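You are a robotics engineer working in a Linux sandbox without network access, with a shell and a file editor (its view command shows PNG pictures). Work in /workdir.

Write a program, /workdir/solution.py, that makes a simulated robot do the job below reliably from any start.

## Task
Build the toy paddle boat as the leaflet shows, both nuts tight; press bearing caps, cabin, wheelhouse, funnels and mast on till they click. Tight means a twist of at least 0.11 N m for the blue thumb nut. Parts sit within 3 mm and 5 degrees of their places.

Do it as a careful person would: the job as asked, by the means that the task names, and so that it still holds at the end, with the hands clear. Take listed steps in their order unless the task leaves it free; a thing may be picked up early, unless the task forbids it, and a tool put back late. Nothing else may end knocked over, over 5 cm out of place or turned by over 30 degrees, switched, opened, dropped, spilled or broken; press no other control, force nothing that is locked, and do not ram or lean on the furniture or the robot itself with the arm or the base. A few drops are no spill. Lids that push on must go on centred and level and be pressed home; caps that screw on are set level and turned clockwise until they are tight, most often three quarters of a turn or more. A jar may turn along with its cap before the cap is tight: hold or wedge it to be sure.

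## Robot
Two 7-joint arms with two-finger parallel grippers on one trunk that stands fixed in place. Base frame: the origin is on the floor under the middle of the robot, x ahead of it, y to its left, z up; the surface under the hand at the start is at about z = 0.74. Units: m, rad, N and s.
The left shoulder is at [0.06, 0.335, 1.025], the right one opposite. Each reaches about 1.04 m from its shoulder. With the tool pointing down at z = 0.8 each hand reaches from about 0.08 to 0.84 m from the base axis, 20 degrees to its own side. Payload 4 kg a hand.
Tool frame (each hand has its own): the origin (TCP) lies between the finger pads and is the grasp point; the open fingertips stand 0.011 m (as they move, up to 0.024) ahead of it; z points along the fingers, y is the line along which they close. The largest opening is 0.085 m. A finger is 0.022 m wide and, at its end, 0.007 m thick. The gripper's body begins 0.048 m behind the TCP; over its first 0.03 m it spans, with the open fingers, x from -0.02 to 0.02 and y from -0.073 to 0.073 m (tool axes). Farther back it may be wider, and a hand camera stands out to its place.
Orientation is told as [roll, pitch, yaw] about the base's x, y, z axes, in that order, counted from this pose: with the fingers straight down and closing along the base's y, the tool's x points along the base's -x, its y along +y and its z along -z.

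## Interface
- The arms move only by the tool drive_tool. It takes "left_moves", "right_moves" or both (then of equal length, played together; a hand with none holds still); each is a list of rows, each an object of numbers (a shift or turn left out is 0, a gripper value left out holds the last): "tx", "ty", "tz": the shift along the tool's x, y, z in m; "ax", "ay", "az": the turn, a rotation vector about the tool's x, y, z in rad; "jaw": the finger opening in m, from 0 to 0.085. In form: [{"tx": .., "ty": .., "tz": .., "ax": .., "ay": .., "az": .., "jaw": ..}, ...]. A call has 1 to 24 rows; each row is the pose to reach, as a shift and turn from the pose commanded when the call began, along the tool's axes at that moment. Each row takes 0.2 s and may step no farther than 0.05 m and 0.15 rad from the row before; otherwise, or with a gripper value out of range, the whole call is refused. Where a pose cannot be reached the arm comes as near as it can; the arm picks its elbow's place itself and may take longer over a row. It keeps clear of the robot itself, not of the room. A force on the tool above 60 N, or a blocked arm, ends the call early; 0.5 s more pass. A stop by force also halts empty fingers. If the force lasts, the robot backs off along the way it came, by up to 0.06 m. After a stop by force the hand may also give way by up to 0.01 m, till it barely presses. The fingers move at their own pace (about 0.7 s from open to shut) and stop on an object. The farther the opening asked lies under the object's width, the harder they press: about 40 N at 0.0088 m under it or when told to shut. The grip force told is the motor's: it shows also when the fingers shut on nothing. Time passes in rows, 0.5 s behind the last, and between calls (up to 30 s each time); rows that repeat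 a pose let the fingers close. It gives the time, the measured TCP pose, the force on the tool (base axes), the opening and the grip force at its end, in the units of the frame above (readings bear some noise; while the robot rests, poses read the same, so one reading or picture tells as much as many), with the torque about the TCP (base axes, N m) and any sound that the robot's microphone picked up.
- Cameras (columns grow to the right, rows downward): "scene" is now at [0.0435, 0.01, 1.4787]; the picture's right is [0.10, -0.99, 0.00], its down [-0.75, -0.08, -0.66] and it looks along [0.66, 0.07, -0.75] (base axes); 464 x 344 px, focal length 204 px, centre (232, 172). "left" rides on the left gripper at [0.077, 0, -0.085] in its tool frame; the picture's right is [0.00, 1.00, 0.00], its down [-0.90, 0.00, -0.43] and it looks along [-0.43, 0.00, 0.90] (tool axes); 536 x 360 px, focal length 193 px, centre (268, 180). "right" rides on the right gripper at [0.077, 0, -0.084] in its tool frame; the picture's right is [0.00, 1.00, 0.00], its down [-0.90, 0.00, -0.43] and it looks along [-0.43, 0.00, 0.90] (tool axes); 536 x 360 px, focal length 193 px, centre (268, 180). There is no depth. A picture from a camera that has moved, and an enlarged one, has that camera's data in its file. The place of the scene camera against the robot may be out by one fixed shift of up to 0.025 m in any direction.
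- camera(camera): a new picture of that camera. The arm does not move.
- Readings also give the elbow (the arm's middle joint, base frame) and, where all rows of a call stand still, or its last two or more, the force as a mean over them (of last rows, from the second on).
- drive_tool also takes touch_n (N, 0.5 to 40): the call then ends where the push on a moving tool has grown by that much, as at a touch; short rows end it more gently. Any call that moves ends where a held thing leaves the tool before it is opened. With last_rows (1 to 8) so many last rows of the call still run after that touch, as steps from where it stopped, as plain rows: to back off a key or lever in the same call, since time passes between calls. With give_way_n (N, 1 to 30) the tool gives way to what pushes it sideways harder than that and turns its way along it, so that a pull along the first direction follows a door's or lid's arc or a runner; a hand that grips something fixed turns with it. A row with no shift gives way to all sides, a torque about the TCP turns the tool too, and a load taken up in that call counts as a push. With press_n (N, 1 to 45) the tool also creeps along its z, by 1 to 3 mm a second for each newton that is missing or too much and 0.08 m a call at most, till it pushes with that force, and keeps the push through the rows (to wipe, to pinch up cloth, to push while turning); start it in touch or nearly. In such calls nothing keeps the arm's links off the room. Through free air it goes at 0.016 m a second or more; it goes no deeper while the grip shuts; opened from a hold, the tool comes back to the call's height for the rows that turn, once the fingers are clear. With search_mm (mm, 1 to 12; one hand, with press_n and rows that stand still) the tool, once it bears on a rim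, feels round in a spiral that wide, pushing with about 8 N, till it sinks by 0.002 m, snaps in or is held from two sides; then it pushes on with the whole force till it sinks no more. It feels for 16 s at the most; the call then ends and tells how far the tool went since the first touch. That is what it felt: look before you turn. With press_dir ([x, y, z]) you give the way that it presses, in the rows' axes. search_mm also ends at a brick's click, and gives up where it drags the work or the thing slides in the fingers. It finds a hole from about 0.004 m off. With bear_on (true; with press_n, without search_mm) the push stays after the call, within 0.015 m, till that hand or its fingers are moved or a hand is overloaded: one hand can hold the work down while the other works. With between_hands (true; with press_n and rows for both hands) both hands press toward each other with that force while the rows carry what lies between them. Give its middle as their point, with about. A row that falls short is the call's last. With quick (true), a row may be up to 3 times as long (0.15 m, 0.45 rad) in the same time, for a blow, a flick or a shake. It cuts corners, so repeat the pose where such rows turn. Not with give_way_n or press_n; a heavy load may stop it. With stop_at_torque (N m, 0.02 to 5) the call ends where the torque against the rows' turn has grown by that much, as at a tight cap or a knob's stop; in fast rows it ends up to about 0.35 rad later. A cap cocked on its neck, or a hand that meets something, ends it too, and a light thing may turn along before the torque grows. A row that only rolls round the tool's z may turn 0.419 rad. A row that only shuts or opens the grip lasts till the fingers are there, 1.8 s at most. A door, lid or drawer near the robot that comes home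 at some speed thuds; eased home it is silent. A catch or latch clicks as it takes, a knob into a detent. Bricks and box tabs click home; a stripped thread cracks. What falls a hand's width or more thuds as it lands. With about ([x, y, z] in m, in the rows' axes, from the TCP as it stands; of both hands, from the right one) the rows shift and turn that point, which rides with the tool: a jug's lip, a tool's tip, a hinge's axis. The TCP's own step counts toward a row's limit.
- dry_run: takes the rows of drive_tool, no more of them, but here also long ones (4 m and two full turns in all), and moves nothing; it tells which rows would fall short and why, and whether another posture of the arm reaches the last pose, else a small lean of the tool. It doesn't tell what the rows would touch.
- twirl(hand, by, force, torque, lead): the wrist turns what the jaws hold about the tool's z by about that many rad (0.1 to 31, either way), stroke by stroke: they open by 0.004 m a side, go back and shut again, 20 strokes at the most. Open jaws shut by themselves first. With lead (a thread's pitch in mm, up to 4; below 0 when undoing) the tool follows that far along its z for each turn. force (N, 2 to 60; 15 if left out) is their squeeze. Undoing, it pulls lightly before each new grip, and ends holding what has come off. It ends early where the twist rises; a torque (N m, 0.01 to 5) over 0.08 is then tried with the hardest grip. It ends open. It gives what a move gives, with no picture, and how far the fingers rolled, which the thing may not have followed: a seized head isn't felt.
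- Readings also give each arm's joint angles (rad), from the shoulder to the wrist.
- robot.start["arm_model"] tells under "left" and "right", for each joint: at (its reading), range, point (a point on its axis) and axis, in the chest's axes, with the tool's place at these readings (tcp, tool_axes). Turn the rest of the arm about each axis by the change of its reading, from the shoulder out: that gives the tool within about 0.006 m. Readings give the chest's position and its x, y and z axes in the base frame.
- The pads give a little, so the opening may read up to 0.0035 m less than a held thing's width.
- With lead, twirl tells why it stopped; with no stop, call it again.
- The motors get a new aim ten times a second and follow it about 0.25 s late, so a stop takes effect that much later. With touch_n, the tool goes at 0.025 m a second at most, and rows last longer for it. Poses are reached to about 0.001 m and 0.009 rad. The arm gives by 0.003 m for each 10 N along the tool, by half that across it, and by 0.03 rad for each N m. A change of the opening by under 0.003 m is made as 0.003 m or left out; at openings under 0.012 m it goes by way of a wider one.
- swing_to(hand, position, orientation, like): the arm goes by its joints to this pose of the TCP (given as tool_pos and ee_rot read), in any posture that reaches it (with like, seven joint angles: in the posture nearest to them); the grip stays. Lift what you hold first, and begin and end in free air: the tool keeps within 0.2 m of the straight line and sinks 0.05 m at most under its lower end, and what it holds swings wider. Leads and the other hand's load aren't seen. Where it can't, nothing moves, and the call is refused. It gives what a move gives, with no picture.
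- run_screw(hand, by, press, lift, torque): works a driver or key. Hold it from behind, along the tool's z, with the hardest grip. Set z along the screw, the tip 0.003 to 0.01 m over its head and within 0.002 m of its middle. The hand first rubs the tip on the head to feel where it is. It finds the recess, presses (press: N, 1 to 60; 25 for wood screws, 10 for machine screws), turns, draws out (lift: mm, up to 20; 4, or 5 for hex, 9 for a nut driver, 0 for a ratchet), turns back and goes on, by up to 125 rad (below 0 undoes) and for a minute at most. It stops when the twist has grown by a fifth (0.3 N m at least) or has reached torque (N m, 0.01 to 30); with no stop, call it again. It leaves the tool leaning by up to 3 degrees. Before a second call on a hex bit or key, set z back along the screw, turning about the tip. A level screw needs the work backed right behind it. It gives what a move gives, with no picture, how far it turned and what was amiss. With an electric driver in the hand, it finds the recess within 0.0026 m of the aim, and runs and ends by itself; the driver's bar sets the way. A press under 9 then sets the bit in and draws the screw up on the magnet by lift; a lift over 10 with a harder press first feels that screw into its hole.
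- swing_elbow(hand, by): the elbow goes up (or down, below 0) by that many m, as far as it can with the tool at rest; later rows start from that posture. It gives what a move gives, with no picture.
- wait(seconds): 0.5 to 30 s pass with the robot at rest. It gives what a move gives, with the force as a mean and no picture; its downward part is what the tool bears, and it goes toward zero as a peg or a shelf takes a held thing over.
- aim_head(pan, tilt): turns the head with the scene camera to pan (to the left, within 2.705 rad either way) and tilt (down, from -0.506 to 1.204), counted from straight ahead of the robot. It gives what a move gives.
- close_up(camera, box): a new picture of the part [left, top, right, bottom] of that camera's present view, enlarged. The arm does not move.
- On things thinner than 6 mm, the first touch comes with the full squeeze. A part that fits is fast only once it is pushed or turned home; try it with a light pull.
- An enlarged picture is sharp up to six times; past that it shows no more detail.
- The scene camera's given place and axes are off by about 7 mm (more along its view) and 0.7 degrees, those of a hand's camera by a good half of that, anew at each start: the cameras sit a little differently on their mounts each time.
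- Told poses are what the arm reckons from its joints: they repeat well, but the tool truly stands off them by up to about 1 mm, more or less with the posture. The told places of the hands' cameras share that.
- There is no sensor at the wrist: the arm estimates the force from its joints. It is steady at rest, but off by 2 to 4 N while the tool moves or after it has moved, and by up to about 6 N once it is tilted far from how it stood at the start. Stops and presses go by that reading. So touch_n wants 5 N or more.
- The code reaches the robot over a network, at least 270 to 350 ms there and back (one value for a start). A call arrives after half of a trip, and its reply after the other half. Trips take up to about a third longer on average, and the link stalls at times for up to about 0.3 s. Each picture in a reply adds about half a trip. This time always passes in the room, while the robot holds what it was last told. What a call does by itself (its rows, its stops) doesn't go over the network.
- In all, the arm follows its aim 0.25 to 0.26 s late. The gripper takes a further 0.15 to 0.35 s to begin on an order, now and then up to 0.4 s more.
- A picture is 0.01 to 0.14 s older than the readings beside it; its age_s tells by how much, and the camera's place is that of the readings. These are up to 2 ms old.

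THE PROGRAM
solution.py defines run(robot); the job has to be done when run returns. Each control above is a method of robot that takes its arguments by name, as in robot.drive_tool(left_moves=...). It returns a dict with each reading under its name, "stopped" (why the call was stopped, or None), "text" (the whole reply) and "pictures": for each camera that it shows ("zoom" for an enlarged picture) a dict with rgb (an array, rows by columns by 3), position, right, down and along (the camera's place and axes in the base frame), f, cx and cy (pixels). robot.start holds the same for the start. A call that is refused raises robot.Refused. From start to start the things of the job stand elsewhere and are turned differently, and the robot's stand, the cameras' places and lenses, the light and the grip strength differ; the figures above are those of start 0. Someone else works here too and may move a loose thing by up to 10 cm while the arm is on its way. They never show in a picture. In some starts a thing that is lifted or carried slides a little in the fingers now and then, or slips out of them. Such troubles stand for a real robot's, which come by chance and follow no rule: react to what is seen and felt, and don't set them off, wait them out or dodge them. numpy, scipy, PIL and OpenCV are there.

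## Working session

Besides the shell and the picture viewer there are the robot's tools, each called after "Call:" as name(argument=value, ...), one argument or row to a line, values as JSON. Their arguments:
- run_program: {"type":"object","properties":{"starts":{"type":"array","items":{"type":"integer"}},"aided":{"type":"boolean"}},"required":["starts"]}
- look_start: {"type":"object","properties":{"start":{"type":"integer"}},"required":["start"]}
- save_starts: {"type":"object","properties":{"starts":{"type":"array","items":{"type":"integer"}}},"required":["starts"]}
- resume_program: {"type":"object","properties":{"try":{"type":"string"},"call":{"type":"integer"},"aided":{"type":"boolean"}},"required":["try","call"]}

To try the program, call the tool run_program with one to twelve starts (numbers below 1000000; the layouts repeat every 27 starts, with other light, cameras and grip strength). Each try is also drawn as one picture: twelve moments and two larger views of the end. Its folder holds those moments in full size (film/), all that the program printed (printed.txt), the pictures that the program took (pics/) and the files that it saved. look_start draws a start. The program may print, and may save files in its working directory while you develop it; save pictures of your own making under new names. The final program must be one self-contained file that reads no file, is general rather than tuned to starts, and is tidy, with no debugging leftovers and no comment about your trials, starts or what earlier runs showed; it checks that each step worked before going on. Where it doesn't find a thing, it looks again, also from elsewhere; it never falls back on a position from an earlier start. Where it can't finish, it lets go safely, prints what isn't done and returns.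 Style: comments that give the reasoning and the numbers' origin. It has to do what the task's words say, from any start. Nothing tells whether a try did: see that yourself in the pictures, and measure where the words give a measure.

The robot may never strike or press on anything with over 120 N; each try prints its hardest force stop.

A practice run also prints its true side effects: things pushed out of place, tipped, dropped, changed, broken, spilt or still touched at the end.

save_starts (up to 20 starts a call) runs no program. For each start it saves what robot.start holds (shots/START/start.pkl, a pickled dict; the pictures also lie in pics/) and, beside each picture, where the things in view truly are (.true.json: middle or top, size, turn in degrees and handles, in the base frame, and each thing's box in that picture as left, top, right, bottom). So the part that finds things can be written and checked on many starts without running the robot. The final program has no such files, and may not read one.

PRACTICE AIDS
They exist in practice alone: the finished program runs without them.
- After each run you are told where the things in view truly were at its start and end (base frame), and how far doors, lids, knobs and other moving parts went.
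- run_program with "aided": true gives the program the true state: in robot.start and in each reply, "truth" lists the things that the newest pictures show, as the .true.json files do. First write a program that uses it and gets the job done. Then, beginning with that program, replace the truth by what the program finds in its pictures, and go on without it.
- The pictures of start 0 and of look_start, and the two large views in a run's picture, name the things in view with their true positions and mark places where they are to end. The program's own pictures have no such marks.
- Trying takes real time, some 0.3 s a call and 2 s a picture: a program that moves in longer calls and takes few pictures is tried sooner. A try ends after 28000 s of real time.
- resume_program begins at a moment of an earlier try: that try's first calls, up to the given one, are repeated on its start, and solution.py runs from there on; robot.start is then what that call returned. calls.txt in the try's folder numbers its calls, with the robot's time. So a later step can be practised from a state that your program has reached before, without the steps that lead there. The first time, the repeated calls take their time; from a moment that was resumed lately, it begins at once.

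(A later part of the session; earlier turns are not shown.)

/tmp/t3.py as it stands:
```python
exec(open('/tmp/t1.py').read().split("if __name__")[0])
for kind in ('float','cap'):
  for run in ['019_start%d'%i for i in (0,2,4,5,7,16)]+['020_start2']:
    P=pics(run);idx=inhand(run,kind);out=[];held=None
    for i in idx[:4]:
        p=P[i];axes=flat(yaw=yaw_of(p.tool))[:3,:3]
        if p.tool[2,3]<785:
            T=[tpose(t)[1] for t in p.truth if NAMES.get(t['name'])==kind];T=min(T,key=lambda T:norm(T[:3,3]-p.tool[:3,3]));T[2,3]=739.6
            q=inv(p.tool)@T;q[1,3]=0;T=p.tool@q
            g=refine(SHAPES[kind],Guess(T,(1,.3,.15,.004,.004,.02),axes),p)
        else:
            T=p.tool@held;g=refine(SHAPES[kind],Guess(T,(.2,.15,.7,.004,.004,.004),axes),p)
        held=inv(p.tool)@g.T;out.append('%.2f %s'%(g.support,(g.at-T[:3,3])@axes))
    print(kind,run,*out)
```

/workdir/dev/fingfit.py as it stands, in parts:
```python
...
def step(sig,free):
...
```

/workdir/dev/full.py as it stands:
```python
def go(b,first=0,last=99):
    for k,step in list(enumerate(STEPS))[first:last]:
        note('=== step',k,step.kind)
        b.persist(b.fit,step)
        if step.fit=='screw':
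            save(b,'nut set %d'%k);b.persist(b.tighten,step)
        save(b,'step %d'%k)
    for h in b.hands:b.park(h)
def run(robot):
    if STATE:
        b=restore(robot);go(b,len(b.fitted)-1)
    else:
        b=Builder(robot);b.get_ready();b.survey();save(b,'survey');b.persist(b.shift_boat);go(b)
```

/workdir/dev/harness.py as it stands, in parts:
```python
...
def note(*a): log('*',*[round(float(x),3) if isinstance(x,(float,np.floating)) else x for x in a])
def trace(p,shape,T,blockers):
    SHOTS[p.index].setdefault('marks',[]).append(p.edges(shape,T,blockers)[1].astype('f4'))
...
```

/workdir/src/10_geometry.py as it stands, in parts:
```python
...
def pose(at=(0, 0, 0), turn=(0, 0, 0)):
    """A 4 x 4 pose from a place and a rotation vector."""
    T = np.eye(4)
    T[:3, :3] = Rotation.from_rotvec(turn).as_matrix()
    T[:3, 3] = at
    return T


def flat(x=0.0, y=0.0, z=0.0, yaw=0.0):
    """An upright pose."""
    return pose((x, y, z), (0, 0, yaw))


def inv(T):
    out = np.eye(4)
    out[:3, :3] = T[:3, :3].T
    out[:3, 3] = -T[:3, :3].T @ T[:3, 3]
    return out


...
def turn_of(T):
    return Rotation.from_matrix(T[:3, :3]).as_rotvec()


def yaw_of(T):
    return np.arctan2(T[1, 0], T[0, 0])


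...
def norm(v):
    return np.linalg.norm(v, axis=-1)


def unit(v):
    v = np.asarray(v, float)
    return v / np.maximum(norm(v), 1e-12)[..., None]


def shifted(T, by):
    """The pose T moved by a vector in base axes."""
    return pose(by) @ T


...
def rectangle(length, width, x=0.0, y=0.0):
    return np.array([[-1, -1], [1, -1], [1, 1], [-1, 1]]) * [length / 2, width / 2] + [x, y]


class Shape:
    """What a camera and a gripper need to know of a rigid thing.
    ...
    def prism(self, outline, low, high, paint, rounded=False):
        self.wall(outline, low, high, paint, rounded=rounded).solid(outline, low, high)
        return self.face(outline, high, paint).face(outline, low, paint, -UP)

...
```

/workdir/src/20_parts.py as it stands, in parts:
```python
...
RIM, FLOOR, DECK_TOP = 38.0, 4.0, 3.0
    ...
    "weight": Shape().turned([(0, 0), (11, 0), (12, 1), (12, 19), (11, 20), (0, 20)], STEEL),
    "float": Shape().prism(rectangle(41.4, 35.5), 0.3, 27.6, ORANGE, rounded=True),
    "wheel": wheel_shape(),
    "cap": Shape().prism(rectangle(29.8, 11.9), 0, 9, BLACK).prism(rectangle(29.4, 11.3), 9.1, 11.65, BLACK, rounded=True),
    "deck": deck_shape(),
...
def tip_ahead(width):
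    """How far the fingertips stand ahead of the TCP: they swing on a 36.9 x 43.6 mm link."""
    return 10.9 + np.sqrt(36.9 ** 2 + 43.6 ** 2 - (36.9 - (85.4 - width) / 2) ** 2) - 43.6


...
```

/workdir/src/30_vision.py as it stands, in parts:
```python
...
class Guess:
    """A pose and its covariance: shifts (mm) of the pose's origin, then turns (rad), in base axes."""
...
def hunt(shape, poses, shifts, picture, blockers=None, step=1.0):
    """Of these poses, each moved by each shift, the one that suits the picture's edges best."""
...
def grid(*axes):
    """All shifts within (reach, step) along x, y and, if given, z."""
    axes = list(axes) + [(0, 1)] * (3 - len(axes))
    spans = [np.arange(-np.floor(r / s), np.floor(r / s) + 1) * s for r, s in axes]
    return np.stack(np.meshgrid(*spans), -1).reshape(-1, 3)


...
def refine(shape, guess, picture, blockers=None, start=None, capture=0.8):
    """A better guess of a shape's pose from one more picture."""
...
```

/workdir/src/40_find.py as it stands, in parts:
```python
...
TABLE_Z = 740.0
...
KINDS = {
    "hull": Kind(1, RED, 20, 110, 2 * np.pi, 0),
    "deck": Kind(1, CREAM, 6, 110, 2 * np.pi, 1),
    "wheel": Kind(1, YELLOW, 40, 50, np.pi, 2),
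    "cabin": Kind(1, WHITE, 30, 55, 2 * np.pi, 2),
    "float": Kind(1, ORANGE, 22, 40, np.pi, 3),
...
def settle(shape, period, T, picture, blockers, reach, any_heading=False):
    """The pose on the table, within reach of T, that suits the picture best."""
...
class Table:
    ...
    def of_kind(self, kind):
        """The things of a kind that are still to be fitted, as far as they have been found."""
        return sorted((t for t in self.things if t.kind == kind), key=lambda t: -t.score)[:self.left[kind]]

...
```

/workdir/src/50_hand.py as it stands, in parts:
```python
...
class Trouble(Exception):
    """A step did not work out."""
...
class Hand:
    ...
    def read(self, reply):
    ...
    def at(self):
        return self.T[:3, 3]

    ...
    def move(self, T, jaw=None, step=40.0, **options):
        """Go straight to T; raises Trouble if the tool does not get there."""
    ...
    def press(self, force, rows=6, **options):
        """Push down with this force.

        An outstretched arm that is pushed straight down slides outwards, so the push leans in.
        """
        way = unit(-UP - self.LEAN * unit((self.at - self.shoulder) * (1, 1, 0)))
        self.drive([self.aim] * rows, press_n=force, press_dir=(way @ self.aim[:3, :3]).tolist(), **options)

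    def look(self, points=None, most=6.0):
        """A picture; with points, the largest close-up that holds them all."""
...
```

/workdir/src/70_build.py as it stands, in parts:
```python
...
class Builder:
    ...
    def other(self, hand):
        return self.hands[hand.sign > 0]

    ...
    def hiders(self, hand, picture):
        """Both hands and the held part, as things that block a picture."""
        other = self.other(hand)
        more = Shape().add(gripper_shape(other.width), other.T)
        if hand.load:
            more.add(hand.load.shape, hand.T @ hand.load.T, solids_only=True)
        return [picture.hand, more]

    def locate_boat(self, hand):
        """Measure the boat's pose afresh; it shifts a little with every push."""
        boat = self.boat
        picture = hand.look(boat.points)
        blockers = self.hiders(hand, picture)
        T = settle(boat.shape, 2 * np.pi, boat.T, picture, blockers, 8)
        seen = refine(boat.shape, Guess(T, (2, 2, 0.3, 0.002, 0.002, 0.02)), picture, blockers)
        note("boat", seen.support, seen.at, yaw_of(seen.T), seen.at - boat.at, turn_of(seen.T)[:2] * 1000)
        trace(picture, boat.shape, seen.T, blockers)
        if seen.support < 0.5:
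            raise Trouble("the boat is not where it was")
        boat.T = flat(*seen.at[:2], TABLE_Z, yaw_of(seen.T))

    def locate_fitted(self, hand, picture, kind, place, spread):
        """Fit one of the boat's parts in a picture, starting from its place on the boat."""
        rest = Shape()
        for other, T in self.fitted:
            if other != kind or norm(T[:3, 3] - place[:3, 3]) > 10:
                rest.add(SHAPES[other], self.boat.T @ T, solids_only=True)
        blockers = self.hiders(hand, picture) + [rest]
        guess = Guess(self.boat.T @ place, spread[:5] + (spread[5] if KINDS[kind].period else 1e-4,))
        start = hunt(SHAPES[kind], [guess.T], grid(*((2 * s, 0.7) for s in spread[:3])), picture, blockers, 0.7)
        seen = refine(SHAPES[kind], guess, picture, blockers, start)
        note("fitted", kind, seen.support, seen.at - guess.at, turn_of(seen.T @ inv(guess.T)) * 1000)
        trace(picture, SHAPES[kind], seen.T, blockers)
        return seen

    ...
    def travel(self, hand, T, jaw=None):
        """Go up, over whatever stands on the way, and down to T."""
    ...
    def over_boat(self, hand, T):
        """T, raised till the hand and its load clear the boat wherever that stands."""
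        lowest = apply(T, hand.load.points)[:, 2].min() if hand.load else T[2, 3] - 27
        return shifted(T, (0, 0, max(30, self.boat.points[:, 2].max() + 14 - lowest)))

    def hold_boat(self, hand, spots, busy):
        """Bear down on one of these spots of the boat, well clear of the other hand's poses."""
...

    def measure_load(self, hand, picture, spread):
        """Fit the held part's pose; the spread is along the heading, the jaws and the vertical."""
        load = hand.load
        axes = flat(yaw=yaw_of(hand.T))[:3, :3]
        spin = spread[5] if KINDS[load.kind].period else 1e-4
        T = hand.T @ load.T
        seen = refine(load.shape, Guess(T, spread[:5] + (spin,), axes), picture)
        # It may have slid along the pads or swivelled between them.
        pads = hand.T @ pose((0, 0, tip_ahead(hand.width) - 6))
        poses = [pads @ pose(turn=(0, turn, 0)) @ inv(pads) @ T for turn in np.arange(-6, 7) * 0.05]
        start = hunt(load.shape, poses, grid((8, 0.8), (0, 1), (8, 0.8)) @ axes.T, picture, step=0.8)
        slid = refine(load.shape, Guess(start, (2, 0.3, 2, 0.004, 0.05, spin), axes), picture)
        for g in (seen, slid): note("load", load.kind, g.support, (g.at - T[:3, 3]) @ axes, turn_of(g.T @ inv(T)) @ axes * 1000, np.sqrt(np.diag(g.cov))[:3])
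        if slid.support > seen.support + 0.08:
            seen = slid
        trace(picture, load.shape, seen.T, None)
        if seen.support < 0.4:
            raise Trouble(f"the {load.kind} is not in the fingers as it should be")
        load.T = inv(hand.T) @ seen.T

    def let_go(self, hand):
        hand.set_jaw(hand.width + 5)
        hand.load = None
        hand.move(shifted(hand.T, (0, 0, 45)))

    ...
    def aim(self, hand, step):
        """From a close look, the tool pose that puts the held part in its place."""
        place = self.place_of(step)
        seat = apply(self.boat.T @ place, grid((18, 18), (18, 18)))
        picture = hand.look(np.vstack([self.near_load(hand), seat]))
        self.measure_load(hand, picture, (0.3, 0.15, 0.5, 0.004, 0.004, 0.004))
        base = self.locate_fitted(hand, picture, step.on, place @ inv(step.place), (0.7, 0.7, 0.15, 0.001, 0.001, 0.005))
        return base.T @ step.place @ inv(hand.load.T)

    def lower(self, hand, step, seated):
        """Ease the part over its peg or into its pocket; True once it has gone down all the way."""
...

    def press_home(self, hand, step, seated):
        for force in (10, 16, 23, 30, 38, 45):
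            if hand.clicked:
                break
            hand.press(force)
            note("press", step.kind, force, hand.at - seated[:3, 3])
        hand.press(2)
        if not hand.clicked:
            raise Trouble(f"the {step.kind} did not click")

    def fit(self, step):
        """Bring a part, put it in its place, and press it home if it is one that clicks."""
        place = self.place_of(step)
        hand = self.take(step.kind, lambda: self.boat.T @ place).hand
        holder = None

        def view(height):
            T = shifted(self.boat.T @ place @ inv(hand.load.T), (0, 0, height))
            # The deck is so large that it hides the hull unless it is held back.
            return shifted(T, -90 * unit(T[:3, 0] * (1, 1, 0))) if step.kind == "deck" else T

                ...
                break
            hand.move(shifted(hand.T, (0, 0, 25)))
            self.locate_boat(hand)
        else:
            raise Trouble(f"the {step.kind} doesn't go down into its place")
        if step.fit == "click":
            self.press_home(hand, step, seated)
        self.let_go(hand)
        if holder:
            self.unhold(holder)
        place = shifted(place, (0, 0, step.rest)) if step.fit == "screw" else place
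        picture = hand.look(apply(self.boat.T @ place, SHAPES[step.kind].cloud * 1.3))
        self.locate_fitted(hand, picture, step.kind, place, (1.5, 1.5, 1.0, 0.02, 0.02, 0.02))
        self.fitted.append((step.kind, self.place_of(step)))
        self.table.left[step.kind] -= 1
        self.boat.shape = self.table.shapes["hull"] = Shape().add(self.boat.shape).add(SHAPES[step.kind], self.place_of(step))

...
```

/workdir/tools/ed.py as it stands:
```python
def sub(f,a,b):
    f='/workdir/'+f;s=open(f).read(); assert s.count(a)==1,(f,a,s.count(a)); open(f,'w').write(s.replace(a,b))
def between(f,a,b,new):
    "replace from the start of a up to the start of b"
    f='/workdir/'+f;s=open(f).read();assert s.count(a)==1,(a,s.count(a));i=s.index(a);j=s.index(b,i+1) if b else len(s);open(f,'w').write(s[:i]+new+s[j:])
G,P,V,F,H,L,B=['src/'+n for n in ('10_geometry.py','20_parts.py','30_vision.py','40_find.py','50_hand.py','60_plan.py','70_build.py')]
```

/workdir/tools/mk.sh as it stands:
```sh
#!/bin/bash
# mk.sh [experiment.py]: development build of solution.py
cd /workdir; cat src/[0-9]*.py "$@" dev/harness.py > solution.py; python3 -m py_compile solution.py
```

```bash
cd /workdir && python3 - <<'E'
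exec(open('/workdir/tools/ed.py').read())
sub(P,'"cap": Shape().prism(rectangle(29.8, 11.9), 0, 9, BLACK).prism(rectangle(29.4, 11.3), 9.1, 11.65, BLACK, rounded=True)','"cap": Shape().prism(rectangle(29.5, 11.25), 0.37, 11.63, BLACK, rounded=True)')
E
python3 /tmp/t3.py | grep cap; python3 dev/tfind.py 0.23 0 11 2>&1 | tail -14 | cut -c1-220
```

```text
cap 019_start0 0.95 [ 0.34 -0.   -0.04] 0.95 [-0.1  -0.   -0.02] 0.95 [-0.5   0.   -0.02] 0.95 [-0.16  0.   -0.03]
cap 019_start2 0.95 [-0.01 -0.05 -0.02] 0.95 [-0.41 -0.   -0.04] 0.95 [-0.17  0.   -0.03] 0.95 [ 0.15 -0.05 -0.01]
cap 019_start4 0.95 [-0.19  0.   -0.03] 0.95 [ 0.18 -0.   -0.04] 0.95 [ 0.24 -0.   -0.04] 0.95 [-0.09  0.   -0.02]
cap 019_start5 0.95 [-0.22 -0.   -0.03] 0.95 [-0.33  0.   -0.03] 0.95 [ 0.33 -0.   -0.03]
cap 019_start7 0.95 [-0.8   0.   -0.03] 0.95 [-0.25 -0.   -0.05] 0.95 [-0.46  0.   -0.05] 0.97 [-0.44  0.   -0.03]
cap 019_start16 0.95 [-0.77  0.   -0.05] 0.93 [-0.53  0.   -0.03] 0.97 [-0.39 -0.   -0.02] 0.97 [-0.49 -0.   -0.02]
cap 020_start2 0.95 [ 0.08  0.01 -0.01] 0.95 [ 0.07 -0.01 -0.01] 0.93 [-0.35 -0.03 -0.03] 0.90 [ 0.51 -0.01 -0.04]
start0 4s 38s hu:0.49 de:0.63 wh:0.58 ca:0.54 fl:0.47 ri:0.62 wh:0.40 fu:0.63 fu:0.56 nu:0.52 nu:0.56 ma:0.47 pu:0.59 gr:0.57 ca:0.68 ca:0.73 ?cap:0.36@778,127 we:0.55 we:0.42 MISSED []
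start1 5s 35s hu:0.51 de:0.62 wh:0.53 ca:0.61 ?float:0.49@634,377 ri:0.63 wh:0.62 fu:0.49 fu:0.53 nu:0.51 nu:0.47 ma:0.52 gr:0.63 ca:0.48 ?cap:0.25@657,367 ca:0.61 we:0.50 we:0.36 ?weight:0.28@706,-271 MISSED [('float', 
start11 4s 26s hu:0.57 de:0.59 wh:0.57 ca:0.57/3mm fl:0.46 ri:0.61 wh:0.56/3mm fu:0.64 fu:0.59 nu:0.47 nu:0.53 ma:0.46 gr:0.56 ca:0.72 ca:0.58 we:0.41 we:0.32 ?weight:0.24@710,-260 MISSED [('purple sailor', array([ 711.,
start13 5s 27s hu:0.49 de:0.64 wh:0.56 ca:0.64 fl:0.58 ri:0.62 wh:0.58 fu:0.58 fu:0.58 nu:0.53 nu:0.53 ma:0.46 gr:0.67 ca:0.75 ca:0.66 we:0.40 we:0.37 MISSED [('purple sailor', array([ 584., -260.]))]
start16 4s 29s hu:0.52 de:0.59 wh:0.58 ca:0.56 fl:0.61 ri:0.60 wh:0.58 fu:0.50 fu:0.50 nu:0.49 nu:0.53 ma:0.43 pu:0.51 gr:0.64 ca:0.56 ca:0.60 ?cap:0.35@728,33 ?cap:0.35@736,63 ?cap:0.38@743,91 we:0.44 we:0.35 MISSED []
start17 4s 26s hu:0.54 de:0.61 wh:0.56 ca:0.60 fl:0.53 ri:0.61 wh:0.48 fu:0.48 fu:0.62 nu:0.59 nu:0.52 ma:0.46 pu:0.56 gr:0.61 ca:0.52 ca:0.70 we:0.48 we:0.35 MISSED []
start2 4s 27s hu:0.57 de:0.62 wh:0.56 ca:0.58 fl:0.58 ri:0.63 wh:0.48 fu:0.50 fu:0.52 nu:0.51 nu:0.52 ma:0.50 pu:0.51 gr:0.64 ca:0.67 ca:0.64 ?cap:0.30@718,19 we:0.38 we:0.24 MISSED []
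start4 5s 32s hu:0.55 de:0.63 wh:0.59 ca:0.60 fl:0.50 ri:0.63 wh:0.50 fu:0.52 fu:0.54 nu:0.55 nu:0.57 ma:0.45 pu:0.56 gr:0.63 ca:0.68 ca:0.52 we:0.50 we:0.36 MISSED []
start5 4s 27s hu:0.57 de:0.60 wh:0.62 ca:0.57 fl:0.52 ri:0.60 wh:0.53 fu:0.53/3mm fu:0.50 nu:0.43/3mm nu:0.49 ma:0.47 pu:0.55 gr:0.59 ca:0.63 ca:0.73 we:0.42 we:0.35 MISSED []
start7 7s 35s hu:0.54 de:0.63 wh:0.58 ca:0.58 fl:0.59 ri:0.63 wh:0.56 fu:0.65 fu:0.59 nu:0.56 nu:0.58 ma:0.53 pu:0.63 gr:0.64 ca:0.73 ca:0.56 we:0.50 we:0.38 MISSED []
start9 4s 30s hu:0.49 de:0.56 wh:0.45 ca:0.57 fl:0.45 ri:0.59 wh:0.49 fu:0.54 fu:0.54 nu:0.44 nu:0.43 ma:0.43 gr:0.56 ca:0.65 ca:0.54 we:0.48 we:0.25 MISSED [('purple sailor', array([ 708., -280.]))]
```

```bash
cd /workdir && python3 - <<'E'
exec(open('/workdir/tools/ed.py').read())
sub(P,'0.3, 27.6, ORANGE, rounded=True)','0.3, 27.6, ORANGE)')
open('/workdir/'+F,'a').write('''        for kind in KINDS:      # more than the kit has: the clearly weaker ones are shadows
            least = 0.8 * min((t.score for t in self.of_kind(kind)), default=np.inf)
            self.things = [t for t in self.things if t.kind != kind or t.score >= least]
''')
between(B,'    def locate_boat','    def locate_fitted','''    def locate_boat(self, hand):
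        """Measure the boat's pose afresh; it shifts a little with every push."""
        boat = self.boat
        picture = hand.look(boat.points)
        blockers = self.hiders(hand, picture)
        starts = (boat.T, settle(boat.shape, 2 * np.pi, boat.T, picture, blockers, 8))
        seen = max((refine(boat.shape, Guess(T, (2, 2, 0.3, 0.002, 0.002, 0.02)), picture, blockers) for T in starts),
                   key=lambda guess: guess.support)
        note("boat", seen.support, seen.at, yaw_of(seen.T), seen.at - boat.at, turn_of(seen.T)[:2] * 1000)
        trace(picture, boat.shape, seen.T, blockers)
        if seen.support < 0.55:
            raise Trouble("the boat is not where it was")
        boat.T = flat(*seen.at[:2], TABLE_Z, yaw_of(seen.T))

''')
between(B,'    def measure_load','    def let_go','''    def measure_load(self, hand, picture, spread):
        """Fit the held part's pose; the spread is along the heading, the jaws and the vertical."""
        load = hand.load
        axes = flat(yaw=yaw_of(hand.T))[:3, :3]
        spin = spread[5] if KINDS[load.kind].period else 1e-4
        T = hand.T @ load.T
        seen = refine(load.shape, Guess(T, spread[:5] + (spin,), axes), picture)
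        note("load", load.kind, seen.support, (seen.at - T[:3, 3]) @ axes, turn_of(seen.T @ inv(T)) @ axes * 1000, np.sqrt(np.diag(seen.cov))[:3])
        if seen.support < 0.55:     # it may have slid along the pads or swivelled between them
            pads = hand.T @ pose((0, 0, tip_ahead(hand.width) - 6))
            poses = [pads @ pose(turn=(0, turn, 0)) @ inv(pads) @ T for turn in np.arange(-6, 7) * 0.05]
            start = hunt(load.shape, poses, grid((8, 0.8), (0, 1), (8, 0.8)) @ axes.T, picture, step=0.8)
            seen = refine(load.shape, Guess(start, (2, 0.3, 2, 0.004, 0.05, spin), axes), picture)
            note("slid", load.kind, seen.support, (seen.at - T[:3, 3]) @ axes, turn_of(seen.T @ inv(T)) @ axes * 1000, np.sqrt(np.diag(seen.cov))[:3])
        trace(picture, load.shape, seen.T, None)
        if seen.support < 0.55:
            raise Trouble(f"the {load.kind} is not in the fingers as it should be")
        load.T = inv(hand.T) @ seen.T

''')
sub(B,'(0.3, 0.15, 0.5, 0.004, 0.004, 0.004)','(0.2, 0.15, 0.6, 0.004, 0.004, 0.004)')
between(B,'    def press_home','    def fit(','''    def press_home(self, hand, step, seated):
        """Press harder and harder; True once the part clicks, False if it skids off instead."""
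        start = hand.at
        for force in (10, 16, 23, 30, 38, 45):
            if hand.clicked or norm((hand.at - start)[:2]) > 2.5 or hand.at[2] < seated[2, 3] - 3:
                break
            hand.press(force)
            note("press", step.kind, force, hand.at - seated[:3, 3], hand.clicked)
        hand.press(2)
        return hand.clicked

''')
between(B,'        def view(height)','        if holder:','''        def view(height, back=0):
            T = shifted(self.boat.T @ place @ inv(hand.load.T), (0, 0, height))
            return shifted(T, -back * unit(T[:3, 0] * (1, 1, 0)))

        # The part hides its place unless it is held back; the deck does so even from close by.
        back = 90 if step.kind == "deck" else 0
        self.travel(hand, self.over_boat(hand, view(0, back or 45)))
        self.locate_boat(hand)
        hand.move(self.over_boat(hand, view(0, back)))
        if step.kind == "cap":      # the stern's arms overhang, so a push on them would tip the hull
            holder = self.other(hand)
            self.hold_boat(holder, [(68, 0, FLOOR)], [view(0), hand.T])
        for _ in range(3):
            hand.move(view(step.travel + 22, back))
            seated = self.aim(hand, step)
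            if self.lower(hand, step, seated) and (step.fit != "click" or self.press_home(hand, step, seated)):
                break
            hand.move(self.over_boat(hand, shifted(hand.T, (0, 0, seated[2, 3] - hand.at[2]))))
            hand.move(self.over_boat(hand, view(0, back)))
            self.locate_boat(hand)
        else:
            raise Trouble(f"the {step.kind} doesn't go into its place")
        self.let_go(hand)
''')
E
tools/mk.sh dev/full.py
```

```text
(no output)
```

Call:
run_program(
  starts=[2,4,7,16],
  aided=true,
)

```text
start 2: the program ran to its end; ended at 1296 s after 515 calls; force stops 0; side effects: none; picture: runs/021_start2/film.png
truly, at the start (base frame, m): red boat hull middle [0.67, 0.065, 0.767], turned -103.0 degrees; steel ballast weight middle [0.592, 0.254, 0.75], turned -86.0 degrees; steel ballast weight middle [0.643, 0.347, 0.75], turned -86.0 degrees; orange float block middle [0.583, 0.412, 0.754], turned -80.0 degrees; yellow paddle wheel middle [0.676, 0.274, 0.766], turned -83.0 degrees; cream deck middle [0.799, -0.216, 0.747], turned -104.0 degrees; green sailor middle [0.567, -0.202, 0.758], turned -99.0 degrees; purple sailor middle [0.55, -0.276, 0.758], turned -98.0 degrees; orange life ring middle [0.582, -0.151, 0.745], turned -82.0 degrees; black bearing cap middle [0.663, 0.424, 0.746], turned -83.0 degrees; black bearing cap middle [0.713, 0.357, 0.746], turned -77.0 degrees; blue thumb nut middle [0.687, -0.139, 0.749], turned -72.0 degrees; blue thumb nut middle [0.698, -0.181, 0.749], turned -107.0 degrees; white cabin middle [0.796, 0.266, 0.761], turned -103.0 degrees; blue wheelhouse middle [0.836, 0.415, 0.757], turned -144.0 degrees; red funnel middle [0.647, -0.278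, 0.759], turned -62.0 degrees
truly, at the end (base frame, m): red boat hull middle [0.666, 0.055, 0.767], turned -105.0 degrees; steel ballast weight middle [0.637, 0.03, 0.754], turned -101.0 degrees; steel ballast weight middle [0.679, 0.018, 0.754], turned -86.0 degrees; orange float block middle [0.671, 0.072, 0.758], turned -106.0 degrees; yellow paddle wheel middle [0.697, 0.165, 0.771], turned -106.0 degrees; cream deck middle [0.659, 0.029, 0.785], turned -106.0 degrees; green sailor middle [0.625, 0.022, 0.8], turned -38.0 degrees; purple sailor middle [0.685, 0.005, 0.8], turned -38.0 degrees; orange life ring middle [0.64, -0.041, 0.787], turned -52.0 degrees; black bearing cap middle [0.73, 0.156, 0.784], turned -105.0 degrees; black bearing cap middle [0.663, 0.174, 0.784], turned -105.0 degrees; blue thumb nut middle [0.683, 0.115, 0.791], turned -41.0 degrees; blue thumb nut middle [0.649, -0.007, 0.791], turned -135.0 degrees; white cabin middle [0.668, 0.061, 0.804], turned -106.0 degrees; blue wheelhouse middle [0.664, 0.043, 0.834], turned -105.0 degrees; red funnel middle [0.661, 0.085, 0.835], turned -47.0 degrees

start 4: the program ran to its end; ended at 1642 s after 644 calls; force stops 0; side effects: none; picture: runs/021_start4/film.png
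truly, at the start (base frame, m): red boat hull middle [0.746, 0.077, 0.767], turned -112.0 degrees; steel ballast weight middle [0.581, 0.218, 0.75], turned -96.0 degrees; steel ballast weight middle [0.566, 0.279, 0.75], turned -107.0 degrees; orange float block middle [0.699, 0.464, 0.754], turned -72.0 degrees; yellow paddle wheel middle [0.661, 0.291, 0.766], turned -57.0 degrees; cream deck middle [0.803, -0.276, 0.747], turned -87.0 degrees; green sailor middle [0.608, -0.18, 0.758], turned -121.0 degrees; purple sailor middle [0.568, -0.209, 0.758], turned -106.0 degrees; orange life ring middle [0.642, -0.11, 0.745], turned -96.0 degrees; black bearing cap middle [0.665, 0.391, 0.746], turned -96.0 degrees; black bearing cap middle [0.762, 0.432, 0.746], turned -88.0 degrees; blue thumb nut middle [0.709, -0.146, 0.749], turned -128.0 degrees; blue thumb nut middle [0.694, -0.217, 0.749], turned -65.0 degrees; white cabin middle [0.845, 0.285, 0.761], turned -98.0 degrees; blue wheelhouse middle [0.764, 0.327, 0.757], turned -81.0 degrees; red funnel middle [0.656, -0.283, 0.759], turned -89.0 degrees
truly, at the end (base frame, m): red boat hull middle [0.637, 0.092, 0.767], turned -103.0 degrees; yellow paddle wheel middle [0.663, 0.203, 0.771], turned 77.0 degrees; cream deck middle [0.631, 0.065, 0.785], turned -103.0 degrees; green sailor middle [0.598, 0.057, 0.8], turned -58.0 degrees; purple sailor middle [0.658, 0.043, 0.8], turned -59.0 degrees; orange life ring middle [0.615, -0.006, 0.787], turned -49.0 degrees; black bearing cap middle [0.628, 0.211, 0.784], turned -103.0 degrees; black bearing cap middle [0.696, 0.195, 0.784], turned -103.0 degrees; blue thumb nut middle [0.622, 0.029, 0.791], turned -71.0 degrees; blue thumb nut middle [0.651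, 0.152, 0.791], turned 18.0 degrees; white cabin middle [0.639, 0.098, 0.804], turned -103.0 degrees; blue wheelhouse middle [0.635, 0.08, 0.834], turned -103.0 degrees; red funnel middle [0.657, 0.115, 0.835], turned -27.0 degrees; red funnel middle [0.63, 0.122, 0.835], turned -100.0 degrees; yellow mast middle [0.636, 0.084, 0.867], turned -54.0 degrees
Trying again: the funnel doesn't go into its place.
Trying again: the funnel doesn't go into its place.

start 7: the program ran to its end; ended at 2574 s after 1019 calls; force stops 0; side effects: boat mast is still touched; picture: runs/021_start7/film.png
truly, at the start (base frame, m): red boat hull middle [0.744, 0.06, 0.767], turned -82.0 degrees; steel ballast weight middle [0.561, 0.22, 0.75], turned -59.0 degrees; steel ballast weight middle [0.567, 0.315, 0.75], turned -57.0 degrees; orange float block middle [0.615, 0.441, 0.754], turned -109.0 degrees; yellow paddle wheel middle [0.683, 0.258, 0.766], turned -76.0 degrees; cream deck middle [0.819, -0.26, 0.747], turned -87.0 degrees; green sailor middle [0.697, -0.197, 0.758], turned -87.0 degrees; purple sailor middle [0.61, -0.179, 0.758], turned -100.0 degrees; orange life ring middle [0.637, -0.078, 0.745], turned -103.0 degrees; black bearing cap middle [0.722, 0.434, 0.746], turned -84.0 degrees; black bearing cap middle [0.644, 0.336, 0.746], turned -88.0 degrees; blue thumb nut middle [0.605, -0.007, 0.749], turned -57.0 degrees; blue thumb nut middle [0.585, -0.082, 0.749], turned -87.0 degrees; white cabin middle [0.794, 0.3, 0.761], turned -72.0 degrees; blue wheelhouse middle [0.848, 0.399, 0.757], turned -74.0 degrees; red funnel middle [0.694, -0.248, 0.759], turned -97.0 degrees
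truly, at the end (base frame, m): red boat hull middle [0.609, 0.0, 0.767], turned -56.0 degrees; yellow paddle wheel middle [0.545, 0.096, 0.771], turned -56.0 degrees; cream deck middle [0.624, -0.022, 0.785], turned -56.0 degrees; green sailor middle [0.608, -0.052, 0.8], turned -7.0 degrees; purple sailor middle [0.659, -0.017, 0.8], turned -110.0 degrees; orange life ring middle [0.666, -0.082, 0.787], turned -39.0 degrees; black bearing cap middle [0.516, 0.075, 0.784], turned -56.0 degrees; black bearing cap middle [0.574, 0.115, 0.784], turned -56.0 degrees; blue thumb nut middle [0.574, 0.052, 0.791], turned -113.0 degrees; blue thumb nut middle [0.644, -0.053, 0.791], turned -56.0 degrees; white cabin middle [0.605, 0.006, 0.804], turned -56.0 degrees; blue wheelhouse middle [0.616, -0.009, 0.834], turned -56.0 degrees; red funnel middle [0.582, 0.016, 0.835], turned -85.0 degrees; red funnel middle [0.605, 0.031, 0.835], turned -42.0 degrees; yellow mast middle [0.616, -0.003, 0.894], turned -144.0 degrees; boat leaflet middle [1.009, 0.071, 0.873], turned -89.0 degrees
Trying again: the funnel doesn't go into its place.
Trying again: the funnel doesn't go into its place.
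Trying again: the funnel doesn't go into its place.
Trying again: the funnel doesn't go into its place.
Trying again: the mast doesn't go into its place.
Trying again: the mast doesn't go into its place.
Trying again: the mast doesn't go into its place.
                                                                      ~~^^^
  File "solution.py", line 1566, in go
    b.persist(b.fit,step)
    ~~~~~~~~~^^^^^^^^^^^^
  File "solution.py", line 1556, in persist
    return action(*arguments)
  File "solution.py", line 1485, in fit
    raise Trouble(f"the {step.kind} doesn't go into its place")
<run_path>.Trouble: the mast doesn't go into its place

start 16: the program ran to its end; ended at 1552 s after 609 calls; force stops 0; side effects: none; picture: runs/021_start16/film.png
truly, at the start (base frame, m): red boat hull middle [0.681, 0.073, 0.767], turned -105.0 degrees; steel ballast weight middle [0.615, 0.257, 0.75], turned -64.0 degrees; steel ballast weight middle [0.613, 0.34, 0.75], turned -86.0 degrees; orange float block middle [0.594, 0.411, 0.754], turned -80.0 degrees; yellow paddle wheel middle [0.719, 0.311, 0.766], turned -90.0 degrees; cream deck middle [0.885, -0.269, 0.747], turned -56.0 degrees; green sailor middle [0.708, -0.204, 0.758], turned -87.0 degrees; purple sailor middle [0.739, -0.134, 0.758], turned -125.0 degrees; orange life ring middle [0.583, -0.158, 0.745], turned -126.0 degrees; black bearing cap middle [0.652, 0.377, 0.746], turned -98.0 degrees; blue thumb nut middle [0.672, -0.154, 0.749], turned -116.0 degrees; blue thumb nut middle [0.814, -0.07, 0.749], turned -79.0 degrees; white cabin middle [0.813, 0.294, 0.761], turned -73.0 degrees; blue wheelhouse middle [0.699, 0.436, 0.757], turned -94.0 degrees; red funnel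 middle [0.709, -0.264, 0.759], turned -71.0 degrees; red funnel middle [0.654, -0.282, 0.759], turned -128.0 degrees
truly, at the end (base frame, m): red boat hull middle [0.642, 0.057, 0.767], turned -90.0 degrees; yellow paddle wheel middle [0.643, 0.171, 0.771], turned -90.0 degrees; cream deck middle [0.642, 0.029, 0.785], turned -90.0 degrees; green sailor middle [0.611, 0.014, 0.8], turned -26.0 degrees; purple sailor middle [0.673, 0.013, 0.8], turned -65.0 degrees; orange life ring middle [0.642, -0.044, 0.787], turned -82.0 degrees; black bearing cap middle [0.607, 0.171, 0.784], turned -90.0 degrees; black bearing cap middle [0.677, 0.171, 0.784], turned -90.0 degrees; blue thumb nut middle [0.642, -0.007, 0.791], turned -85.0 degrees; blue thumb nut middle [0.642, 0.119, 0.791], turned -2.0 degrees; white cabin middle [0.642, 0.063, 0.804], turned -90.0 degrees; blue wheelhouse middle [0.642, 0.045, 0.834], turned -90.0 degrees; red funnel middle [0.629, 0.084, 0.835], turned -72.0 degrees; red funnel middle [0.657, 0.084, 0.835], turned -66.0 degrees; yellow mast middle [0.642, 0.049, 0.867], turned -27.0 degrees
Trying again: the fingers did not close on the deck.
Trying again: the funnel doesn't go into its place.
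```

```bash
cd /workdir; awk '/=== step 7/,0' runs/021_start2/log.txt | grep "^\*" | grep -v "inspect\|survey\|^\* off" | cut -c1-150 | head -150
```

```text
* === step 7 nut
* plan nut right 3.812 21.6 33.6 tilt 0.149 yaw 1.047 0.817 relay False
* load nut 0.824 [ 0.15 -0.03 -0.01] [ 0.39 -0.18 -0.  ] [0.14 0.16 0.14]
* boat 0.858 [663.81  39.38 739.84] -1.802 [ 0.31 -0.06 -0.16] [-0.63 -0.45]
* load nut 0.838 [ 0.01 -0.01 -0.1 ] [-0.31 -0.31 -0.  ] [0.13 0.13 0.32]
* fitted deck 0.868 [ 0.02 -0.02  0.03] [0.15 0.   3.46]
* depth nut True [ 0.4   0.49 10.64]
* search nut [-3.   -3.11  6.54]
* fitted nut 0.865 [-3.47 -2.95  0.53] [ 6.34  4.7  -0.  ]
* spare [69.34 42.57]
* boat 0.852 [661.65  36.03 740.08] -1.812 [-2.16 -3.34  0.08] [-0.92  1.74]
* hold left 13.356 [-106.7   -31.94   68.25] yaw -1.55 tilt 0.565
* fitted nut 0.884 [-0.27 -0.03  1.1 ] [ 0.34 -0.77 -0.  ]
* twirl 7.096 14.992 [ 1.2  -0.46 -2.2 ] 0.265 -2.174
* fitted nut 0.849 [ 1.34 -0.23  0.88] [-0.45 -0.69 -0.  ]
* twirl 5.588 14.992 [-0.81 -0.17 -2.19] 0.263 -2.172
* fitted nut 0.93 [ 1.07 -0.14 -1.04] [1.06 0.07 0.  ]
* twirl 2.167 7.784 [-0.94 -0.26 -0.67] 0.263 -0.318
* fitted nut 0.919 [ 0.92 -0.85 -0.09] [ 0.2  -0.47 -0.  ]
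* twirl 0.833 0.017 [-0.7   0.65  1.07] 0.263 0.235
* === step 8 nut
* plan nut right 5.721 21.6 33.6 tilt 0.435 yaw 0.262 1.068 relay False
* load nut 0.753 [-0.01  0.01 -0.01] [-0.19 -0.32 -0.  ] [0.14 0.13 0.15]
* boat 0.854 [661.17  35.79 739.25] -1.815 [-0.48 -0.24 -0.75] [-1.45 -1.14]
* load nut 0.764 [ 0.02 -0.   -0.03] [ 0.18 -0.5  -0.  ] [0.11 0.12 0.4 ]
* fitted deck 0.984 [-0.05  0.36 -0.  ] [-0.  -0.  -3.2]
* depth nut True [ 0.26 -0.09 10.86]
* search nut [-1.14 -3.89  6.86]
* fitted nut 0.887 [-1.32 -4.28  0.41] [-16.32  10.24   0.  ]
* spare [69.52 46.94]
* boat 0.875 [663.31  29.68 739.67] -1.789 [ 2.14 -6.11 -0.33] [ 1.15 -0.46]
* hold right 7.746 [ 77.61 -37.18  68.25] yaw 0.305 tilt 0.565
* fitted nut 0.894 [0.18 0.72 0.82] [0.05 0.78 0.  ]
* twirl 6.82 14.992 [ 3.89  2.13 -1.52] 2.015 -0.422
* fitted nut 0.86 [4.02 2.31 0.73] [0.13 0.65 0.  ]
* twirl 5.168 14.992 [-0.06  1.04 -2.47] 2.019 -0.416
* fitted nut 0.895 [ 3.72  3.11 -0.74] [ 0.46 -0.27 -0.  ]
* twirl 2.045 7.435 [ 0.64  0.54 -0.24] 2.02 -1.688
* fitted nut 0.924 [ 4.16  3.53 -0.33] [ 0.03 -0.19 -0.  ]
* twirl 0.53 0.035 [0.01 0.32 0.07] 2.021 1.993
* === step 9 purple sailor
* plan purple sailor right 6.505 17.4 29.4 tilt 0.296 yaw 0.0 1.091 relay False
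* load purple sailor 0.75 [ 0.07 -0.05 -0.01] [-0.46 -3.5  -0.  ] [0.15 0.14 0.14]
* boat 0.859 [663.5   32.93 740.12] -1.804 [0.19 3.26 0.12] [0.48 0.05]
* load purple sailor 0.824 [-0.01 -0.   -0.19] [-0.38 -1.85  0.  ] [0.11 0.13 0.32]
* fitted deck 0.969 [-0.37 -0.43  0.01] [0.04 0.02 0.85]
* depth purple sailor True [0.36 0.24 0.78]
* fitted purple sailor 0.793 [ 0.13 -0.25  0.55] [ 7.91 -6.21  0.  ]
* === step 10 green sailor
* plan green sailor right 5.873 17.4 29.4 tilt 0.149 yaw 0.262 1.338 relay False
* load green sailor 0.792 [-0.07 -0.06 -0.03] [-0.18 -2.67 -0.  ] [0.18 0.14 0.14]
* boat 0.885 [663.82  31.45 739.61] -1.818 [ 0.33 -1.49 -0.39] [ 0.3  -1.71]
* load green sailor 0.838 [-0.02 -0.   -0.2 ] [ 0.46 -1.84  0.  ] [0.11 0.15 0.28]
* fitted deck 0.8 [-0.68  0.86  0.01] [-0.07  0.11  7.2 ]
* depth green sailor True [0.37 0.23 6.45]
* search green sailor [-4.83  1.93  0.65]
* fitted green sailor 0.137 [-3.09  1.92 -0.37] [-14.2  -14.99  -0.  ]
* === step 11 ring
* plan ring right 2.672 34.0 46.0 tilt 0.0 yaw 0.262 0.8 relay False
* changed ring False [('ring', 0.64, [582.0, -150.0])]
* plan ring right 2.672 34.0 46.0 tilt 0.0 yaw 0.262 0.8 relay False
* load ring 0.957 [-0.11  0.   -0.  ] [-0.26 -1.25  0.  ] [0.17 0.12 0.14]
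* boat 0.818 [659.34  32.67 740.52] -1.849 [-4.48  1.22  0.52] [ 2.31 -0.15]
* load ring 0.951 [-0.03 -0.   -0.03] [-0.16  0.86  0.  ] [0.13 0.13 0.24]
* fitted deck 0.882 [-0.26  0.17 -0.  ] [ 0.08 -0.01 -0.07]
* depth ring True [0.04 0.26 0.62]
* fitted ring 0.996 [0.17 0.48 0.6 ] [ 2.94 -1.82  0.  ]
* === step 12 cabin
* plan cabin left 4.752 67.9 79.9 tilt 0.296 yaw -0.229 -0.278 relay False
* load cabin 0.759 [0.27 0.08 0.08] [-0.77 -8.59 -0.05] [0.13 0.13 0.12]
* boat 0.846 [658.88  31.13 740.33] -1.844 [-0.46 -1.54  0.33] [-0.72 -3.16]
* load cabin 0.72 [0.04 0.02 0.24] [1.21 4.42 1.96] [0.11 0.11 0.19]
* fitted deck 1.0 [0.68 0.61 0.01] [ 0.04 -0.02 -1.84]
* depth cabin True [ 0.19 -0.44  2.41]
* press cabin 10 [-0.11 -0.54  2.21] False
* press cabin 16 [-0.01 -0.64  2.11] False
* press cabin 23 [ 0.09 -0.74  2.01] False
* press cabin 30 [-0.01 -0.64  1.71] False
* press cabin 38 [ 0.09 -0.74  0.51] True
* fitted cabin 0.812 [1.19 0.17 1.04] [-1.38 -7.62 -3.  ]
* === step 13 wheelhouse
* plan wheelhouse left 9.853 31.9 43.9 tilt 0.565 yaw -0.933 -0.273 relay False
* load wheelhouse 0.713 [-0.11 -0.03 -0.02] [ 1.09 -0.98 -2.89] [0.16 0.16 0.14]
* boat 0.828 [659.93  31.19 740.64] -1.847 [1.06 0.07 0.64] [-0.6 -1.6]
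* load wheelhouse 0.578 [ 0.04  0.01 -0.26] [ 0.13  2.88 -1.29] [0.13 0.12 0.35]
* fitted cabin 0.827 [0.2  0.46 0.03] [ 0.   -0.09  0.44]
* depth wheelhouse True [ 0.27 -0.12  8.94]
* search wheelhouse [-0.63  0.28  5.54]
* boat 0.821 [659.65  31.89 740.56] -1.847 [-0.28  0.7   0.56] [-1.31 -2.8 ]
* load wheelhouse 0.606 [-0.04  0.   -0.19] [ 0.19  1.58 -0.57] [0.13 0.12 0.34]
* fitted cabin 0.781 [0.18 0.02 0.02] [ 0.02 -0.07  0.4 ]
* depth wheelhouse True [-0.12 -0.28  2.97]
* press wheelhouse 10 [-0.32 -0.38  2.77] False
* press wheelhouse 16 [-0.32 -0.38  2.67] False
* press wheelhouse 23 [-0.22 -0.08  2.47] False
* press wheelhouse 30 [-0.12 -0.38  1.07] True
* fitted wheelhouse 0.77 [-0.57 -0.05  1.05] [-1.19 16.58 -2.71]
* === step 14 funnel
* plan funnel right 5.203 20.8 32.8 tilt 0.435 yaw 0.0 1.033 relay False
* load funnel 0.906 [0.08 0.18 0.04] [-0.01 -2.1  -0.  ] [0.14 0.14 0.14]
* boat 0.891 [658.57  33.96 739.95] -1.846 [-1.08  2.07 -0.05] [1.17 0.98]
* load funnel 0.899 [-0.01  0.02  0.22] [ 0.35  1.1  -0.  ] [0.11 0.12 0.35]
* fitted cabin 0.857 [0.95 0.87 0.01] [-0.04  0.07 -1.73]
* depth funnel True [0.14 0.1  9.78]
* search funnel [-1.16 -1.3   3.38]
* press funnel 10 [-0.96 -1.3   3.08] False
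* press funnel 16 [-1.06 -1.6   2.98] False
* press funnel 23 [-1.06 -1.7   1.38] True
* fitted funnel 0.99 [-0.51 -1.8   1.23] [-31.84  22.31  -0.  ]
* === step 15 funnel
* plan funnel left 7.044 20.8 32.8 tilt 0.565 yaw -0.785 -0.537 relay False
* load funnel 0.972 [-0.16  0.11  0.04] [-0.44 -0.03 -0.  ] [0.19 0.19 0.15]
* boat 0.83 [659.86  32.42 740.39] -1.845 [ 1.29 -1.54  0.39] [0.52 1.19]
* load funnel 0.829 [0.   0.   0.39] [-0.05  0.11  0.  ] [0.14 0.13 0.44]
* fitted cabin 0.0 [0. 0. 0.] [0. 0. 0.]
* depth funnel True [0.12 0.02 3.35]
* press funnel 10 [-0.08 -0.08  3.15] False
* press funnel 16 [ 0.12 -0.18  2.95] False
* press funnel 23 [ 0.22 -0.28  2.85] False
* press funnel 30 [0.12 0.02 1.65] True
* fitted funnel 1.0 [ 0.39 -0.91  1.59] [ 5.82  3.52 -0.  ]
* === step 16 mast
* plan mast right 4.508 18.2 30.2 tilt 0.296 yaw 0.262 1.035 relay False
* load mast 0.743 [-0.41 -0.01  0.02] [-0.96 -1.91 -0.  ] [0.14 0.13 0.14]
* boat 0.898 [660.03  34.58 740.19] -1.848 [0.17 2.16 0.19] [0.07 2.42]
* load mast 0.816 [-0.02 -0.02  0.02] [-0.21  0.27  0.  ] [0.11 0.12 0.3 ]
* fitted wheelhouse 0.877 [-0.46 -1.21  0.01] [ 0.04 -0.01  0.29]
* depth mast True [ 0.31 -0.15  7.6 ]
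* search mast [-0.79 -3.65  3.1 ]
* press mast 10 [-0.79 -3.85  2.9 ] False
* press mast 16 [-0.49 -3.55  2.7 ] False
* press mast 23 [-0.79 -3.65  1.5 ] True
* fitted mast 0.491 [-1.65 -5.57  0.55] [-57.28  13.43   0.  ]
```

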